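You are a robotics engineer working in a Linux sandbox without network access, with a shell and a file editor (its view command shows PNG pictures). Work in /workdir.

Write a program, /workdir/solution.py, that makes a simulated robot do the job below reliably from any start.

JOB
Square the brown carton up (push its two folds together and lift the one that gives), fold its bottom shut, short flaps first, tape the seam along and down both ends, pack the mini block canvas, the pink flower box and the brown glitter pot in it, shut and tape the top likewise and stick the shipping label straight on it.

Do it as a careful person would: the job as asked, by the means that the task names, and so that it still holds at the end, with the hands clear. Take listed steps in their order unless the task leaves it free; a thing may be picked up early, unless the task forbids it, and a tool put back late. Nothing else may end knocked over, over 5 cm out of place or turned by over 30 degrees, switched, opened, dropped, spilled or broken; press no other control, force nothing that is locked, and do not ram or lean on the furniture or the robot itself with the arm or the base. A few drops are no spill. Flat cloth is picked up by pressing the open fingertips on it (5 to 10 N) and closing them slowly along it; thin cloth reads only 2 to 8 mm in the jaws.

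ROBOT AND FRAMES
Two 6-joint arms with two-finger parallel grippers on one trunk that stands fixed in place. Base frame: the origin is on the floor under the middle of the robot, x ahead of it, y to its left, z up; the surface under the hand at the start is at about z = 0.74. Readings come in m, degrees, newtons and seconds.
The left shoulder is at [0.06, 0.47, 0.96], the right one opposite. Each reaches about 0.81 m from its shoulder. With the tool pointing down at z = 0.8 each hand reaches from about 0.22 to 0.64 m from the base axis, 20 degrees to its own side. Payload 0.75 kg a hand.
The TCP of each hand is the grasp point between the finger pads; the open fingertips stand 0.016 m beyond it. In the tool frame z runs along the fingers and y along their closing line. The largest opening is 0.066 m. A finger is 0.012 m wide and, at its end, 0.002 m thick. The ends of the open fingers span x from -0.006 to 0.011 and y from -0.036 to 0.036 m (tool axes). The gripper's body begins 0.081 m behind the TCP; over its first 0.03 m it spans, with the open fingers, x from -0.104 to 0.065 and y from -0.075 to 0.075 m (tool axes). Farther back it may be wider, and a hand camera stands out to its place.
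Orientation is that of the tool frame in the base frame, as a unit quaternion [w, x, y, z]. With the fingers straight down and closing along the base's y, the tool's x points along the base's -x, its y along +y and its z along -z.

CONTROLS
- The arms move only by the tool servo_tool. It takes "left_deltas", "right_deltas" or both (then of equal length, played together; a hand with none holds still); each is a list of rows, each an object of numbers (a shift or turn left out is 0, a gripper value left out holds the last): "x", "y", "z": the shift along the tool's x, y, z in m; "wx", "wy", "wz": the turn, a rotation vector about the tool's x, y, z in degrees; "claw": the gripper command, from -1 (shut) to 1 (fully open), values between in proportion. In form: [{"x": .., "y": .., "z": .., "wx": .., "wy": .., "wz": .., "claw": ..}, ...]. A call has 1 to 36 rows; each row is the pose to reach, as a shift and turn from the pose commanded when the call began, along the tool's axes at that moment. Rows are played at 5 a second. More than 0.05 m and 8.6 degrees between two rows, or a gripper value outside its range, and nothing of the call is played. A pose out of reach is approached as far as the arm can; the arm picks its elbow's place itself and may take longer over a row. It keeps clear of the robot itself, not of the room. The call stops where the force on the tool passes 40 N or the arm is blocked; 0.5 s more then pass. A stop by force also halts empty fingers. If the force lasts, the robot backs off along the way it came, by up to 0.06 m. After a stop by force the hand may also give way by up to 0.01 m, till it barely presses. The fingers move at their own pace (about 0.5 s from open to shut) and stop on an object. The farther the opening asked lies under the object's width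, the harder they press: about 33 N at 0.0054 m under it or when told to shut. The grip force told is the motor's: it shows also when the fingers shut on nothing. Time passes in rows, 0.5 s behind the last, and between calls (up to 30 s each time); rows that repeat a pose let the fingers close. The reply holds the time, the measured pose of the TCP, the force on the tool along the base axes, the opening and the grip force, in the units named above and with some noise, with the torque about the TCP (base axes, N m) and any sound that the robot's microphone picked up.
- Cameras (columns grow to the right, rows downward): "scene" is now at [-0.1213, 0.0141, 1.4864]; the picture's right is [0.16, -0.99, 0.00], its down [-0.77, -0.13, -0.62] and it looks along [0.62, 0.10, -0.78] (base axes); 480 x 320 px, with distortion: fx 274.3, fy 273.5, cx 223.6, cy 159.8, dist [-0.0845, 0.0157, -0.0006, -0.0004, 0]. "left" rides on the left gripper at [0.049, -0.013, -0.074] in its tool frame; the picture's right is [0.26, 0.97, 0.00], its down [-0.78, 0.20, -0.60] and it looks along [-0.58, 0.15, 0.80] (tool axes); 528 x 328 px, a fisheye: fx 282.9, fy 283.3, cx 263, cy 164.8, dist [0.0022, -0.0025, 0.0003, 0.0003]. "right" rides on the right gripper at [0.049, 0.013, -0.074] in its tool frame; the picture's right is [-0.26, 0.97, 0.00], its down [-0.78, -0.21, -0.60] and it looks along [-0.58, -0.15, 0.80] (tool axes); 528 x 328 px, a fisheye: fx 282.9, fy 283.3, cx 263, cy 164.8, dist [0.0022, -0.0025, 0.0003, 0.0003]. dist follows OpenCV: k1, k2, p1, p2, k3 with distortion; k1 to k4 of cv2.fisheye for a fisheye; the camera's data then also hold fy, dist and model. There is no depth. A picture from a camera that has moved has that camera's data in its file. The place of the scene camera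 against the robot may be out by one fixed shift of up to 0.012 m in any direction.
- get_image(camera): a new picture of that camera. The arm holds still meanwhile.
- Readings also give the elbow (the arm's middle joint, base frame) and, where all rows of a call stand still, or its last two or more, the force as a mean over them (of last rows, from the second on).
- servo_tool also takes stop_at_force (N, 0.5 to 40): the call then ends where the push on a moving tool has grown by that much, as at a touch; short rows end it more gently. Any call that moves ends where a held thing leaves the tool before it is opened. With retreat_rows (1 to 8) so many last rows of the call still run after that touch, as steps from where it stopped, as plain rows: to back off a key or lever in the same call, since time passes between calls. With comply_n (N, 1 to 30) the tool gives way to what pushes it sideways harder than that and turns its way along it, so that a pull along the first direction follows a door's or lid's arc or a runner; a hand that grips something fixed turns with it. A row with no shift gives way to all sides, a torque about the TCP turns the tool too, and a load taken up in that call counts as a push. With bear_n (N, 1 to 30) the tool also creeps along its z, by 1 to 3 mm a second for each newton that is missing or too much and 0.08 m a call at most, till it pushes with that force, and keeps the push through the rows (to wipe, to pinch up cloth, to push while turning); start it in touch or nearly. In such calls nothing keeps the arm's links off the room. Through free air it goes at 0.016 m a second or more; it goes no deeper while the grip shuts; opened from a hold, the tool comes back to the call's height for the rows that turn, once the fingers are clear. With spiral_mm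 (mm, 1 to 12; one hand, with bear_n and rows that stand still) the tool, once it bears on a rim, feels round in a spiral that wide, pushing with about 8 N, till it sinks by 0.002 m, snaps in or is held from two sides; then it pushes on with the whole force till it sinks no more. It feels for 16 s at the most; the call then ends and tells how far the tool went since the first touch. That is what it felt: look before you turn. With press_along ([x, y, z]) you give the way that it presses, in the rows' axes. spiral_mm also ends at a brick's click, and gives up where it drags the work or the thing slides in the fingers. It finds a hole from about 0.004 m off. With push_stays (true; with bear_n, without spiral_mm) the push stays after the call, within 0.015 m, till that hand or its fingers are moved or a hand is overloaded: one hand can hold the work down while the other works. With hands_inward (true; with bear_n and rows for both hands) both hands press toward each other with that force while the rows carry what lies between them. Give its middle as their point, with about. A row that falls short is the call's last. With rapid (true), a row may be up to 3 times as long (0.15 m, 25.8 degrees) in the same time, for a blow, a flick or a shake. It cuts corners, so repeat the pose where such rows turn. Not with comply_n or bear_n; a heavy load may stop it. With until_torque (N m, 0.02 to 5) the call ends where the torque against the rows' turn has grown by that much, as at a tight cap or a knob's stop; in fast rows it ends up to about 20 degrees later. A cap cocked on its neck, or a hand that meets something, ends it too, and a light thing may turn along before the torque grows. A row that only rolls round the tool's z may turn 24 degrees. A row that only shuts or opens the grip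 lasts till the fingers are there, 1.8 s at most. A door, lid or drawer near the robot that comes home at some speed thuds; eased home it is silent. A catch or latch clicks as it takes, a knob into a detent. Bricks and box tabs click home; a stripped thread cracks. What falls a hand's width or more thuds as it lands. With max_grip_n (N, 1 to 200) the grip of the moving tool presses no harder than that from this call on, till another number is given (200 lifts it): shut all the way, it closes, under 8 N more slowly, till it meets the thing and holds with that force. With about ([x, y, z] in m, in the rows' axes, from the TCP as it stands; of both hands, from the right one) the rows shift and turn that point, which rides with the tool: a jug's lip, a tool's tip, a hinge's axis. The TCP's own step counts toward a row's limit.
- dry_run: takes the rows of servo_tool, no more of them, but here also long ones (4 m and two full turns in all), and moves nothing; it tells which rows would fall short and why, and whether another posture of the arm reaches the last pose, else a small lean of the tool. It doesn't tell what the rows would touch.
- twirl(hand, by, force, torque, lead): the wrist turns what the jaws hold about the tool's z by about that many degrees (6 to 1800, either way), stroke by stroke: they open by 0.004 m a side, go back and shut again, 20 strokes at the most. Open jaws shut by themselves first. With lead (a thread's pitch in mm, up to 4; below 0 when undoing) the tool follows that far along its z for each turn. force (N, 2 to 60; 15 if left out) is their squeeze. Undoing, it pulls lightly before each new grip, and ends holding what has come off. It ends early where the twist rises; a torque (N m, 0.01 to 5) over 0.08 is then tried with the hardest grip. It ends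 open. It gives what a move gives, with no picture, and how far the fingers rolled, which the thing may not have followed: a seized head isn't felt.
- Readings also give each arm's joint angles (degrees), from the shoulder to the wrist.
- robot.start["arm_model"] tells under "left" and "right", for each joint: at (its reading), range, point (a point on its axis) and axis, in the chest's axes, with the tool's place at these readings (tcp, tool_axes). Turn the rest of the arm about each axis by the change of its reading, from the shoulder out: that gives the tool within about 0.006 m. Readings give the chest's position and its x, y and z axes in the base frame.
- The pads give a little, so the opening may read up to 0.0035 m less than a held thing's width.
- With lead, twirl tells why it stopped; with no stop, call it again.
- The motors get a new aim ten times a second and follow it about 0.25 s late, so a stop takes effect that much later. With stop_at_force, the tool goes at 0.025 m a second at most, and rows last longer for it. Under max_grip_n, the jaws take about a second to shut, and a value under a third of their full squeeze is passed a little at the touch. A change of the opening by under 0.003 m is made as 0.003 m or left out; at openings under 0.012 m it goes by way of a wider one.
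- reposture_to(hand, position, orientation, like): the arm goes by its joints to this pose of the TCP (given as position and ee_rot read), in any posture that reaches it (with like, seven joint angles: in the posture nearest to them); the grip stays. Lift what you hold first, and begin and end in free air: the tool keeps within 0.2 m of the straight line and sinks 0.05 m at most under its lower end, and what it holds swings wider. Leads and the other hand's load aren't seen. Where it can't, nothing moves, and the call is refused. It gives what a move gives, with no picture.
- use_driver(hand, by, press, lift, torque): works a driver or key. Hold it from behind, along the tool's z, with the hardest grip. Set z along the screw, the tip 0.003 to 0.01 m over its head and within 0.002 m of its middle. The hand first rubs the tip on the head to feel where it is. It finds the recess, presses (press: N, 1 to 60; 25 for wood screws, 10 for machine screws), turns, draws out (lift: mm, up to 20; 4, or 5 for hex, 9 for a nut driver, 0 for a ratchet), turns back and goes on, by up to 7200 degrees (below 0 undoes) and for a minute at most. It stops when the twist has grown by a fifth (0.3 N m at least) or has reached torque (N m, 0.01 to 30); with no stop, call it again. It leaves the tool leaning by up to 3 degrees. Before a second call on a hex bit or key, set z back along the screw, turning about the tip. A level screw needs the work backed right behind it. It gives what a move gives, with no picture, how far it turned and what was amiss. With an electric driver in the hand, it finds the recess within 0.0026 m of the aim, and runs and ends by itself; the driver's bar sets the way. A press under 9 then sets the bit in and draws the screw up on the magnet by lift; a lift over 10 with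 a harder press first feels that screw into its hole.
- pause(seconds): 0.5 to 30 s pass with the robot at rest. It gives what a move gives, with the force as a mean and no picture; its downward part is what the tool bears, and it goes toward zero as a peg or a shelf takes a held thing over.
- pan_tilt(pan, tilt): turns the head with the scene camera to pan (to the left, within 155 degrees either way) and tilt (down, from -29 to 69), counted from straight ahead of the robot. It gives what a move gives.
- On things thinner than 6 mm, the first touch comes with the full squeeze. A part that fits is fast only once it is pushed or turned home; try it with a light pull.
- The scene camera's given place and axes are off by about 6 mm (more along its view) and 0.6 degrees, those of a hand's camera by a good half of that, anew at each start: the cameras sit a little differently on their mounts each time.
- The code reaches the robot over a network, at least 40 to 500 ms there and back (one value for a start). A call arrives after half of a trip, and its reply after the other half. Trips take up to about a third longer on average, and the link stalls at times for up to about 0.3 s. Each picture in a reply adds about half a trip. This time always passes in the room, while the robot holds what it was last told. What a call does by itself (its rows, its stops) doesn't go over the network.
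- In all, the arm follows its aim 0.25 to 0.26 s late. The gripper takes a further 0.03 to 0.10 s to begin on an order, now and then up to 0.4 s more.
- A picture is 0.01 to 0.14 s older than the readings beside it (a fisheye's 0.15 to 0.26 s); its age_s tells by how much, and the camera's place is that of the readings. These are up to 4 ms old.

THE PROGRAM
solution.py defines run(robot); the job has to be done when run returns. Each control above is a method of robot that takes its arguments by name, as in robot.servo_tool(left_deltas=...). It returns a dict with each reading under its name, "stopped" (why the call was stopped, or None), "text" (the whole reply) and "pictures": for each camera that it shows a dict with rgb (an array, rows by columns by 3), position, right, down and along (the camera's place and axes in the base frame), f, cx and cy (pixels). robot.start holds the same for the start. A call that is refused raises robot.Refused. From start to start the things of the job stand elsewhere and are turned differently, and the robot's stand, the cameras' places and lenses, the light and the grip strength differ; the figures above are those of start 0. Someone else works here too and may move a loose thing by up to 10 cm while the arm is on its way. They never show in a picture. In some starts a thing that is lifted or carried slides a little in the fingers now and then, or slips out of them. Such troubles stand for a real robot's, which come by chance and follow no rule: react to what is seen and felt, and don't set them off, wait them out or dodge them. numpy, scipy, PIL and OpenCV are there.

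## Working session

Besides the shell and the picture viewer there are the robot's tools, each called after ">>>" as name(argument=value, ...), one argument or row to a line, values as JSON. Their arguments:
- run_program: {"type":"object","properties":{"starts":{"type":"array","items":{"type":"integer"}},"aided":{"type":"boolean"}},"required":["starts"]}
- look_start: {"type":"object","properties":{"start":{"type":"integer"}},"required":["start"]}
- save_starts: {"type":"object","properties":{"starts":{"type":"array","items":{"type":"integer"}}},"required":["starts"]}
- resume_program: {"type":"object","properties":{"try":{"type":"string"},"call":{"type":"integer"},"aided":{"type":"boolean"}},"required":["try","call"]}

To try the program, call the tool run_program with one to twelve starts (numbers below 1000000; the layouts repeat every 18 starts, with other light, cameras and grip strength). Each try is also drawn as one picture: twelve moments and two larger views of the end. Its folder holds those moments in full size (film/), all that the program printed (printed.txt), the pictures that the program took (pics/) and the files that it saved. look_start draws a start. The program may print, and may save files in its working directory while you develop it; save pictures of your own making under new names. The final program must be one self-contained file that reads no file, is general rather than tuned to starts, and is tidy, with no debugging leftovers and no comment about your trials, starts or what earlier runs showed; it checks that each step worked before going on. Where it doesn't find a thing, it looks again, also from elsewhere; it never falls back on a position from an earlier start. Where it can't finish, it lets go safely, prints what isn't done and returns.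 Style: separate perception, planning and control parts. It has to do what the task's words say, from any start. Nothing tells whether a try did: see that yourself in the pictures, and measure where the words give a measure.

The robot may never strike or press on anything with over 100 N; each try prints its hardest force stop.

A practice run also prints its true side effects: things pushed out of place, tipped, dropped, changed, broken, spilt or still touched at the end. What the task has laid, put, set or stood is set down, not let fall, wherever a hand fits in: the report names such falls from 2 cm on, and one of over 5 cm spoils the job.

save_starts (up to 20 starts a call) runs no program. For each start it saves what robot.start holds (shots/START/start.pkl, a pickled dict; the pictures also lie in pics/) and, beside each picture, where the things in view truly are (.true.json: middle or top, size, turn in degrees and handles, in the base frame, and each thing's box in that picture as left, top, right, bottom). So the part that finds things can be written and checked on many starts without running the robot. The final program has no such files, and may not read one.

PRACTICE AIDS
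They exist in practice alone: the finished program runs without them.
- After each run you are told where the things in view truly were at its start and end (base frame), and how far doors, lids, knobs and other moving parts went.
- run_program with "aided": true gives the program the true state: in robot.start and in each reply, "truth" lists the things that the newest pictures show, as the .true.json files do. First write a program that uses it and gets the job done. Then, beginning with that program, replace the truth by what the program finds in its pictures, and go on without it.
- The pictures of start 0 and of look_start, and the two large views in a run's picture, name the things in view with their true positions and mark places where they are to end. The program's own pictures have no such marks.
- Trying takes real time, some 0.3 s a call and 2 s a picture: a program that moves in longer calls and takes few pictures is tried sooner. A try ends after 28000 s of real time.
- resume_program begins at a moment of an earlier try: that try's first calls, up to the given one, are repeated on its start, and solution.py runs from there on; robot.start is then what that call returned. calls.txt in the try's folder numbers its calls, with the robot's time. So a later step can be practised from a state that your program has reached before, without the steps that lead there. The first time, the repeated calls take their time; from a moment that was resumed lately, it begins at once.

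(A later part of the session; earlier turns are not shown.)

```bash
cd /workdir && cat src/base.py src/bot.py
```

```text
import copy
import math
import numpy as np
import cv2
from scipy.spatial.transform import Rotation as Rot
from scipy.optimize import least_squares

HANDS = ("left", "right")
SIDE = {"left": 1.0, "right": -1.0}
X, Y, Z = np.eye(3)


def vec(*a):
    return np.array(a, float)


def unit(v):
    v = np.asarray(v, float)
    return v / (np.linalg.norm(v) + 1e-12)


def rot(axis, deg):
    return cv2.Rodrigues(unit(axis) * math.radians(deg))[0]


def rotvec(R):
    return Rot.from_matrix(R).as_rotvec()


def from_rotvec(w):
    return cv2.Rodrigues(np.asarray(w, float))[0]


def wrap(deg, period=360.0):
    return (deg + period / 2) % period - period / 2


def heading(deg):
    return vec(math.cos(math.radians(deg)), math.sin(math.radians(deg)), 0)


def frame(z, y):
    """Tool axes with the fingers along z, closing as nearly along y as they can."""
    z = unit(z)
    y = unit(np.asarray(y, float) - z * np.dot(y, z))
    return np.column_stack([np.cross(y, z), y, z])


def tool(yaw, lean=0.0, roll=0.0):
    """Fingers leaning from straight down towards the heading yaw, rolled about themselves."""
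    return rot(Z, yaw) @ rot(Y, -lean) @ np.diag([-1.0, 1.0, -1.0]) @ rot(Z, roll)


class Kin:
    """Kinematics of one arm; joints are waist, shoulder, elbow, forearm roll, wrist bend, wrist roll."""
    UPPER, FORE, HAND = vec(0.05955, 0, 0.3), 0.3, 0.1998
    LOW = vec(-175, -104, 2, -175, -105, -175)
    HIGH = vec(175, 70, 178, 175, 126, 175)
    TOOL = np.array([[0, 0, 1.0], [0, 1, 0], [-1, 0, 0]])

    def __init__(self, hand):
        self.s = SIDE[hand]
        self.shoulder = vec(0.06, 0.47 * self.s, 0.96)

    def chain(self, q):
        s = self.s
        R0 = rot(Z, -s * q[0])
        R1 = R0 @ rot(Y, q[1])
        elbow = self.shoulder + R1 @ self.UPPER
        R2 = R1 @ rot(Y, q[2] - 90)
        wrist = elbow + R2[:, 0] * self.FORE
        R3 = R2 @ rot(X, -s * q[3])
        R4 = R3 @ rot(Y, q[4])
        R5 = R4 @ rot(X, -s * q[5])
        axes = [-s * Z, R0[:, 1], R0[:, 1], -s * R2[:, 0], R3[:, 1], -s * R4[:, 0]]
        points = [self.shoulder, self.shoulder, elbow, wrist, wrist, wrist]
        return wrist + R5[:, 0] * self.HAND, R5 @ self.TOOL, np.array(points), np.array(axes)

    def fk(self, q):
        return self.chain(q)[:2]

    def jacobian(self, q):
        p, _, points, axes = self.chain(q)
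        return np.vstack([np.cross(axes, p - points).T, axes.T])

    def ik(self, p, R, near=None):
        """Joint angles for a pose, and by how many degrees they stay inside their ranges."""
        s = self.s
        w = p - R[:, 2] * self.HAND - self.shoulder
        r, d, a = math.hypot(w[0], w[1]), np.linalg.norm(w), np.linalg.norm(self.UPPER)
        off = math.degrees(math.atan2(self.UPPER[0], self.UPPER[2]))
        c1 = (a * a + d * d - self.FORE ** 2) / (2 * a * d)
        c2 = (d * d - a * a - self.FORE ** 2) / (2 * a * self.FORE)
        q0 = -s * math.degrees(math.atan2(w[1], w[0]))
        q1 = math.degrees(math.atan2(r, w[2]) - math.acos(np.clip(c1, -1, 1))) - off
        q2 = math.degrees(math.acos(np.clip(c2, -1, 1))) + off
        M = (rot(Z, -s * q0) @ rot(Y, q1 + q2 - 90)).T @ R @ self.TOOL.T
        b = math.degrees(math.acos(np.clip(M[0, 0], -1, 1)))
        a3 = math.degrees(math.atan2(M[1, 0], -M[2, 0]))
        a5 = math.degrees(math.atan2(M[0, 1], M[0, 2]))
        options = [vec(q0, q1, q2, wrap(-s * a3 + k), b * (1 - k / 90), wrap(-s * a5 + k)) for k in (0, 180)]
        if near is None:
            q = min(options, key=lambda o: abs(o[3]))
        else:
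            for o in options:
                o[[3, 5]] = near[[3, 5]] + wrap(o[[3, 5]] - near[[3, 5]])
            q = min(options, key=lambda o: np.abs(o - near).sum())
        return q, self.margin(q) - 500 * max(0.0, c2 - 1)

    def margin(self, q):
        return min((q - self.LOW).min(), (self.HIGH - q).min(), q[2] - 20)

    def weight(self, q):
        """The torque of the arm's own weight on each joint."""
        p, _, points, axes = self.chain(q)
        links = [(0.8, (points[1] + points[2]) / 2, 2), (0.7, (points[2] + points[3]) / 2, 4), (0.9, (points[3] + p) / 2, 5)]
        return sum((np.cross(c - points, -9.81 * m * Z) * axes).sum(1) * (np.arange(6) < n) for m, c, n in links)


class View:
    """One picture with its lens and place."""

    def __init__(self, pic):
        self.rgb = np.asarray(pic["rgb"])
        self.p = np.array(pic["position"], float)
        u, _, vt = np.linalg.svd(np.column_stack([pic["right"], pic["down"], pic["along"]]))
        self.R = u @ vt
        self.f = vec(pic["f"], pic.get("fy", pic["f"]))
        self.c = vec(pic["cx"], pic["cy"])
        self.dist = np.array(pic.get("dist", np.zeros(5)), float)
        self.fisheye = pic.get("model") == "fisheye"

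    def placed(self, p, R):
        view = copy.copy(self)
        view.p, view.R = p, R
        return view

    def moved(self, x):
        """The same picture with the camera shifted by x[:3] and turned by x[3:] (base axes)."""
        return self.placed(self.p + x[:3], from_rotvec(x[3:]) @ self.R)

    def on_hand(self, kin, q, offset, mount):
        """The same picture from a hand whose joints and camera mount are off by so much."""
        (p0, R0), (p, R) = kin.fk(q), kin.fk(q + offset)
        return self.placed(p + R @ (R0.T @ (self.p - p0) + mount[:3]), R @ from_rotvec(mount[3:]) @ R0.T @ self.R)

    def project(self, P):
        P = np.asarray(P, float)
        c = (P.reshape(-1, 3) - self.p) @ self.R
        k = self.dist
        if self.fisheye:
            r = np.hypot(c[:, 0], c[:, 1]) + 1e-12
            t = np.arctan2(r, c[:, 2])
            t2 = t * t
            xy = c[:, :2] * (t * (1 + t2 * (k[0] + t2 * (k[1] + t2 * (k[2] + t2 * k[3])))) / r)[:, None]
        else:
            x, y = (c[:, :2] / np.maximum(c[:, 2:], 1e-3)).T
            r2 = np.minimum(x * x + y * y, 2.5)
            g = 1 + r2 * (k[0] + r2 * (k[1] + r2 * k[4]))
            xy = np.column_stack([x * g + 2 * k[2] * x * y + k[3] * (r2 + 2 * x * x),
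                                  y * g + k[2] * (r2 + 2 * y * y) + 2 * k[3] * x * y])
        return (xy * self.f + self.c).reshape(P.shape[:-1] + (2,))

    def rays(self, uv):
        uv = np.asarray(uv, float)
        K = np.array([[self.f[0], 0, self.c[0]], [0, self.f[1], self.c[1]], [0, 0, 1]])
        pts = uv.reshape(-1, 1, 2)
        undo = cv2.fisheye.undistortPoints if self.fisheye else cv2.undistortPoints
        xy = undo(pts, K, self.dist).reshape(-1, 2)
        d = np.column_stack([xy, np.ones(len(xy))]) @ self.R.T
        return (d / np.linalg.norm(d, axis=1, keepdims=True)).reshape(uv.shape[:-1] + (3,))

    def on_plane(self, uv, level, normal=Z):
        d = self.rays(uv)
        return self.p + d * ((level - self.p @ normal) / (d @ normal))[..., None]
class Unreachable(Exception):
    pass


class Bot:
    """Moves the hands through true poses in the base frame, keeping track of what was last commanded."""
    GIVE = vec(0.25, 0.33, 0.33, 1.0, 1.0, 1.0)
    SAG = vec(0, 0.156, 0.12, 0.6, 0.45, 0)
    FRICTION = vec(0.17, 0.08, 0.33, 0.15, 0.17, 0.12)
    LOADED_FRICTION = vec(0, 0.1, 0, 0, 0, 0)

    def __init__(self, robot):
        self.robot = robot
        self.now = dict(robot.start)
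        self.kin = {h: Kin(h) for h in HANDS}
        self.offset = {h: np.zeros(6) for h in HANDS}
        self.mount = {h: np.zeros(6) for h in HANDS}
        self.head = np.zeros(6)
        self.command, self.goal, self.slide = {}, {}, {}
        for h in HANDS:
            self.resync(h)

    def told(self, hand):
        w, x, y, z = self.now[hand + "_ee_rot"]
        return np.array(self.now[hand + "_position"], float), Rot.from_quat([x, y, z, w]).as_matrix()

    def joints(self, hand):
        near = np.array(self.now[hand + "_joint angles"], float)[[0, 1, 3, 4, 5, 6]]
        q = self.kin[hand].ik(*self.told(hand), near)[0]
        return q if np.abs(q - near).max() < 0.5 else near

    def read(self, hand):
        return self.kin[hand].fk(self.joints(hand) + self.offset[hand])

    def force(self, hand):
        return np.array(self.now[hand + "_ft_force"], float)

    def gap(self, hand):
        return self.now[hand + "_finger_gap"]

    def sag(self, hand, q):
        return self.SAG * self.kin[hand].weight(q)

    def resync(self, hand):
        """Works out the commanded joint angles from the readings and the load on the motors."""
        q = self.joints(hand)
        _, _, points, axes = self.kin[hand].chain(q)
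        load = np.r_[np.cross(axes, points[3] - points)[:3] @ self.force(hand), axes[3:] @ self.now[hand + "_ft_torque"]]
        self.command[hand] = q - self.GIVE * load - self.sag(hand, q)
        self.goal[hand], self.slide[hand] = q, np.zeros(6)

    def aimed_joints(self, hand):
        return self.goal[hand] + self.offset[hand]

    def commands(self, hand, track):
        """For each row: the joint command that makes up for sag and friction, its goal and the way the joints slide."""
        last, slide, out = self.goal[hand], self.slide[hand], []
        for q, _ in track:
            q = q - self.offset[hand]
            weight = self.kin[hand].weight(q)
            slide, last = np.clip(slide + (q - last) / 0.2, -1, 1), q
            out.append((q - self.SAG * weight + slide * (self.FRICTION + self.LOADED_FRICTION * abs(weight)), q, slide))
        return out

    def aim(self, hand):
        return self.kin[hand].fk(self.aimed_joints(hand))

    def call(self, name, **arguments):
        self.now.update(getattr(self.robot, name)(**arguments))

    def look(self, camera):
        self.call("get_image", camera=camera)
        view = View(self.now["pictures"][camera])
        if camera == "scene":
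            return view.moved(self.head)
        return view.on_hand(self.kin[camera], self.joints(camera), self.offset[camera], self.mount[camera])

    def play(self, tracks, **options):
        """tracks: hand -> (true joint angles, claw) for each row. Returns why it stopped, or None."""
        commands = {h: self.commands(h, t) for h, t in tracks.items()}
        poses = {h: [self.kin[h].fk(c[0]) for c in commands[h]] for h in tracks}
        n, i = len(next(iter(tracks.values()))), 0
        while i < n:
            j = min(n, i + 36)
            origin = {h: self.kin[h].fk(self.command[h]) for h in tracks}
            for h in tracks:
                j = next((k for k in range(i + 1, j) if np.linalg.norm(rotvec(origin[h][1].T @ poses[h][k][1])) > 2.0), j)
            rows = {h + "_deltas": [] for h in tracks}
            for h, (p0, R0) in origin.items():
                for (p, R), (_, claw) in zip(poses[h][i:j], tracks[h][i:j]):
                    values = np.r_[R0.T @ (p - p0), np.degrees(rotvec(R0.T @ R))]
                    row = dict(zip(("x", "y", "z", "wx", "wy", "wz"), map(float, values)))
                    if claw is not None:
                        row["claw"] = float(claw)
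                    rows[h + "_deltas"].append(row)
            self.call("servo_tool", **rows, **options)
            if self.now["stopped"]:
                for h in tracks:
                    self.resync(h)
                return self.now["stopped"]
            for h in tracks:
                self.command[h], self.goal[h], self.slide[h] = commands[h][j - 1]
            i = j
        return None

    def solve(self, hand, pose, near):
        q, margin = self.kin[hand].ik(*pose, near)
        if self.kin[hand].margin(q - self.offset[hand]) < 1.0 or margin < -8:
            raise Unreachable(f"the {hand} hand does not reach {np.round(pose[0], 3)} (joints {np.round(q)})")
        return q

    def move(self, step=0.027, turn=6.0, claw=None, hold=0, options=None, **ways):
        """ways: hand -> pose or list of poses, joined by straight lines; both hands pass their n-th poses together."""
        ways = {h: [self.aim(h)] + (w if isinstance(w, list) else [w]) for h, w in ways.items()}
        tracks = {h: [] for h in ways}
        last = {h: self.aimed_joints(h) for h in ways}
        for k in range(1, len(next(iter(ways.values())))):
            legs = {h: (w[k - 1], w[k][0] - w[k - 1][0], rotvec(w[k - 1][1].T @ w[k][1])) for h, w in ways.items()}
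            n = max(1, *(math.ceil(max(np.linalg.norm(d) / step, np.degrees(np.linalg.norm(w)) / turn) - 0.02)
                         for _, d, w in legs.values()))
            for h, (a, d, w) in legs.items():
                for t in np.arange(1, n + 1) / n:
                    last[h] = self.solve(h, (a[0] + d * t, a[1] @ from_rotvec(w * t)), last[h])
                    tracks[h].append((last[h], claw.get(h) if isinstance(claw, dict) else claw))
        for track in tracks.values():
            track += [track[-1]] * hold
        return self.play(tracks, **(options or {}))

    def grip(self, hand, claw, rows=3, **options):
        return self.play({hand: [(self.aimed_joints(hand), claw)] * rows}, **options)
```

```bash
cd /workdir && cat exp/dbg.py exp/gun.py exp/e8.py; cat build.sh show.sh sim.py tools.py; ls exp runs
```

```text
import pickle, builtins
np.set_printoptions(precision=3, suppress=True, linewidth=200)
_LOG = open("log.txt", "w")
def print(*a):
    builtins.print(*a, file=_LOG, flush=True)
def st(b, tag="", hands=HANDS):
    s = f"[{tag}] t={b.now['time']} n={getattr(b.robot,'n',0)}" + (f" STOP={b.now['stopped'][:90]}" if b.now['stopped'] else "")
    for h in hands:
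        p, R = b.read(h); a = b.aim(h)
        s += f" | {h[0]} p{p} e{np.round((p-a[0])*1000)} r{np.round(np.degrees(rotvec(R@a[1].T)),1)} F{b.force(h)} g{b.gap(h)}"
    print(s)
def tr(b, keys=("carton",)):
    out = []
    for t in b.now.get("truth", []):
        if any(k in t["name"] for k in keys) and 'leaflet' not in t['name'] and 'inside' not in t['name']:
            n = t["name"].replace("brown carton", "").replace(" flap","").replace("bottom","B").replace("top","T")
            if "now" in t: out.append(f"{n}={t['now']:.0f}")
            else: out.append(f"{n}@{t.get('centre', t.get('top'))} y{t.get('yaw')} t{t.get('tilt')}")
    print("   ", ";".join(sorted(out)))
def truth(b, name):
    for t in b.now.get("truth", []):
        if t["name"] == name: return t
class Rec:
    """wraps the robot, records all replies"""
    def __init__(self, robot):
        self.r = robot; self.start = robot.start; self.Refused = robot.Refused; self.log = []; self.bot = None
        self.f = open("rec.pkl", "wb"); self.n = 0
        pickle.dump(("start", {}, robot.start), self.f)
    def __getattr__(self, name):
        fn = getattr(self.r, name)
        def call(**k):
            out = fn(**k); self.n += 1
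            pickle.dump((name, k, out), self.f); self.f.flush()
            return out
        return call
    def note(self, *a):
        pickle.dump(("note", {}, a), self.f); self.f.flush()

CAL={0:{'left':[1.68,0.79,-0.61,-5.86,0.04,-0.13,-2.79,2.72,3.59,-0.51,-0.17,-0.01],'right':[0.4,0.65,-1.22,-1.56,2.09,4.56,0.28,2.88,1.43,0.19,0.01,0]},
9:{'left':[-0.91,-0.98,1.13,2.56,-0.78,0.87,-2.02,-0.87,-0.46,0.02,-0.24,0.01],'right':[0.63,-0.28,0.62,-1.14,-1.45,-2.31,-4.31,0.33,-2.78,-0.19,0.05,-0.02]}}
def mkbot(robot,start=9):
    b=Bot(Rec(robot))
    for h in HANDS:
        x=np.array(CAL[start][h]); b.offset[h]=x[:6]; b.mount[h]=np.r_[x[6:9]/1000,np.radians(x[9:])]
    return b
def see(b,*cams,keys=("carton",)):
    T={}
    for c in cams:
        b.look(c); T.update({t['name']:t for t in b.now.get('truth',[])})
    b.now['truth']=list(T.values()); tr(b,keys)
def snd(b):
    for l in b.now['text'].split('\n'):
        if not l.startswith(('left','right','chest','head','time','truth')): print('   TXT',l[:200])
def tip(p,R,off): return (p-R@vec(*off),R)
def ang(b,cam='scene'):
    b.look(cam); c=truth(b,'brown carton'); w=truth(b,'brown carton left wall') or truth(b,'brown carton back wall')
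    print('    wall',w and w['now'],c and (c['centre'],c['yaw'],c['tilt'])); return w and (w['now'] if 'left' in w['name'] else 180-w['now'])
ROLLER=vec(.140,-.051,0); GRIP=vec(-.04,-.0175,-.009); GLEAN=35
def gunpose(roller,back,tilt,gz):
    """tool pose: roller at given point; back = travel direction, gz = roller axis (towards the hand)"""
    gz=unit(gz); gx0=-unit(back); G=np.column_stack([gx0,np.cross(gz,gx0),gz])@rot(Z,-tilt)
    return roller+G@(GRIP-ROLLER), G@tool(0,GLEAN)
def campose(h,eye,at,roll=0):
    d=unit(at-eye); s=SIDE[h]
    yaw=math.degrees(math.atan2(d[1],d[0])); lean=math.degrees(math.acos(-d[2]))
    R=tool(yaw,lean,roll); c=unit(vec(-.42,.14*s,.9)); ax=np.cross(c,Z)
    R=R@rot(ax,math.degrees(math.acos(c[2])))
    return eye-R@vec(.049,-.013*s,-.074),R
def takegun(b,c=vec(.464,-.511,.769),yaw=10,lift=.15):
    G=rot(Z,yaw); h=c+G@GRIP; R=tool(yaw,GLEAN)
    b.move(right=(h+Z*.08,R),claw=0.6)
    b.move(right=(h,R),step=.015,hold=2)
    b.grip('right',-1,4)
    b.move(right=(h+Z*lift,R),step=.01); st(b,'lift',['right'])
def run(robot):
    b=mkbot(robot); robot=b.robot
    p,R=b.read('right')
    b.move(right=(p+vec(0,-.05,.02),R),step=.008,hold=2); st(b,'rel'); ang(b)
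    b.move(right=(p+vec(0,-.12,.04),R),step=.008,hold=2); st(b,'rel'); ang(b)
    b.call('pause',seconds=10); ang(b)
    p,R=b.read('left')
    b.move(left=(p+vec(0,.04,.04),R),step=.008,hold=2); st(b,'rel'); ang(b)
    b.call('pause',seconds=30); ang(b)
#!/bin/bash
# build.sh file... : base + bot + given files -> solution.py
cd /workdir; cat src/base.py > solution.py; for f in src/bot.py "$@"; do printf '\n\n' >> solution.py; cat $f >> solution.py; done; python3 -m py_compile solution.py
#!/bin/bash
# show.sh [cols] [scale] [skip]: log of the last run, montage of its pictures into v/a.png
cd /workdir; R=$(ls -d runs/* | sort -t/ -k2 -n | tail -1); echo $R; cut -c1-260 $R/log.txt; tail -4 $R/printed.txt | cut -c1-200
rm -f v/a.png; python3 mont.py v/a.png ${1:-3} ${2:-1} $(ls $R/pics/*.png | tail -n +${3:-4})
"""kinematic stand-in for the robot: checks reach and row limits of a program"""
from tools import *
import runpy,os
class Fake:
    class Refused(Exception): pass
    def __init__(s,start):
        s.start=start; s.now=dict(start); s.K={h:Kin(h) for h in HANDS}; s.pose={}; s.q={}; s.t=0
        for h in HANDS:
            s.q[h]=np.array(start[h+'_joint angles'])[[0,1,3,4,5,6]]; s.q[h]=s.q[h]-s.sag(h); s.pose[h]=s.K[h].fk(s.q[h])
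    def sag(s,h): return vec(0,.156,.12,.6,.45,0)*s.K[h].weight(s.q[h])
    def out(s):
        for h in HANDS:
            q=s.q[h]+s.sag(h); p,R=s.K[h].fk(q); r=Rot.from_matrix(R).as_quat()
            s.now.update({h+'_position':list(p),h+'_ee_rot':[r[3],*r[:3]],h+'_joint angles':[q[0],q[1],0,*q[2:]],h+'_ft_force':[0,0,0],h+'_ft_torque':[0,0,0],'time':round(s.t,1)})
        return dict(s.now)
    def servo_tool(s,**k):
        for h in HANDS:
            rows=k.get(h+'_deltas')
            if not rows: continue
            p0,R0=s.pose[h]
            for r in rows:
                p=p0+R0@vec(*[r.get(a,0) for a in 'xyz']); R=R0@from_rotvec(np.radians([r.get(a,0) for a in('wx','wy','wz')]))
                assert np.linalg.norm(p-s.pose[h][0])<.05 and np.degrees(np.linalg.norm(rotvec(R@s.pose[h][1].T)))<8.6,'row too long'
                q,m=s.K[h].ik(p,R,s.q[h])
                if np.abs(q-s.q[h]).max()>25 or m<0: print('WARN',h,p.round(3),q.round(),s.q[h].round(),round(m))
                s.q[h]=q; s.pose[h]=(p,R)
            n=len(rows)
        s.t+=n*.2+.7
        return s.out()
    def get_image(s,camera): return {'pictures':pickle.load(open('/workdir/shots/9/start.pkl','rb'))['pictures'],'truth':s.start.get('truth',[])}
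    def pause(s,**k): return s.out()
    def pan_tilt(s,**k): return s.out()
if __name__=='__main__':
    a=sys.argv[1] if len(sys.argv)>1 else '9'
    if a.isdigit(): start=pickle.load(open(f'shots/{a}/start.pkl','rb'))
    else:
        start={}
        for n,k,o in [r for r in rec(a) if r[0]!='note'][:int(sys.argv[2])+1]: start.update(o)
    os.makedirs('/tmp/f',exist_ok=True); os.chdir('/tmp/f'); f=Fake(start)
    runpy.run_path('/workdir/solution.py')['run'](f); print('ok',round(f.t),'s')
import sys,json,glob,pickle; sys.path.insert(0,'/workdir/src')
from base import *
np.set_printoptions(precision=4, suppress=True, linewidth=200)
def load(png):
    d=json.load(open(png[:-4]+'.json')); d['rgb']=cv2.imread(png)[:,:,::-1].copy(); return View(d)
def ortho(v,z,c,size,res=0.0005,yaw=0,grid=0.02):
    n=(np.array(size)/res).astype(int)
    a,b=np.meshgrid((np.arange(n[0])-n[0]/2)*res,-(np.arange(n[1])-n[1]/2)*res)
    P=np.array([c[0],c[1],z])+a[...,None]*heading(yaw)+b[...,None]*heading(yaw+90)
    uv=v.project(P).astype(np.float32)
    im=cv2.remap(v.rgb[:,:,::-1],uv[...,0],uv[...,1],cv2.INTER_CUBIC)
    if grid:
        for i in range(-30,31):
            for j in range(-30,31):
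                x=int(n[0]/2+i*grid/res); y=int(n[1]/2+j*grid/res)
                cv2.circle(im,(x,y),3 if i==j==0 else (2 if i%5==0 or j%5==0 else 1),(255,0,0),-1)
    return im
def last(k=-1): return sorted(glob.glob('/workdir/runs/*'),key=lambda s:(int(s.split('/')[-1].split('_')[0]),s))[k]
def rec(run):
    out=[]
    with open(run+'/rec.pkl','rb') as f:
        while True:
            try: out.append(pickle.load(f))
            except EOFError: return out
exp:
dbg.py
e1.py
e10.py
e2.py
e3.py
e4.py
e5.py
e6.py
e7.py
e8.py
e9.py
gun.py

runs:
002_start1
003_start0
004_start6
005_start6
006_start0
006_start9
007_start0
007_start9
008_start9
009_start9
010_start9
011_start9
012_start9
013_start9
014_start9
015_start9
016_start9
017_start4
017_start9
018_start9
019_start9
020_start9
021_start9
022_start9
023_start9
```

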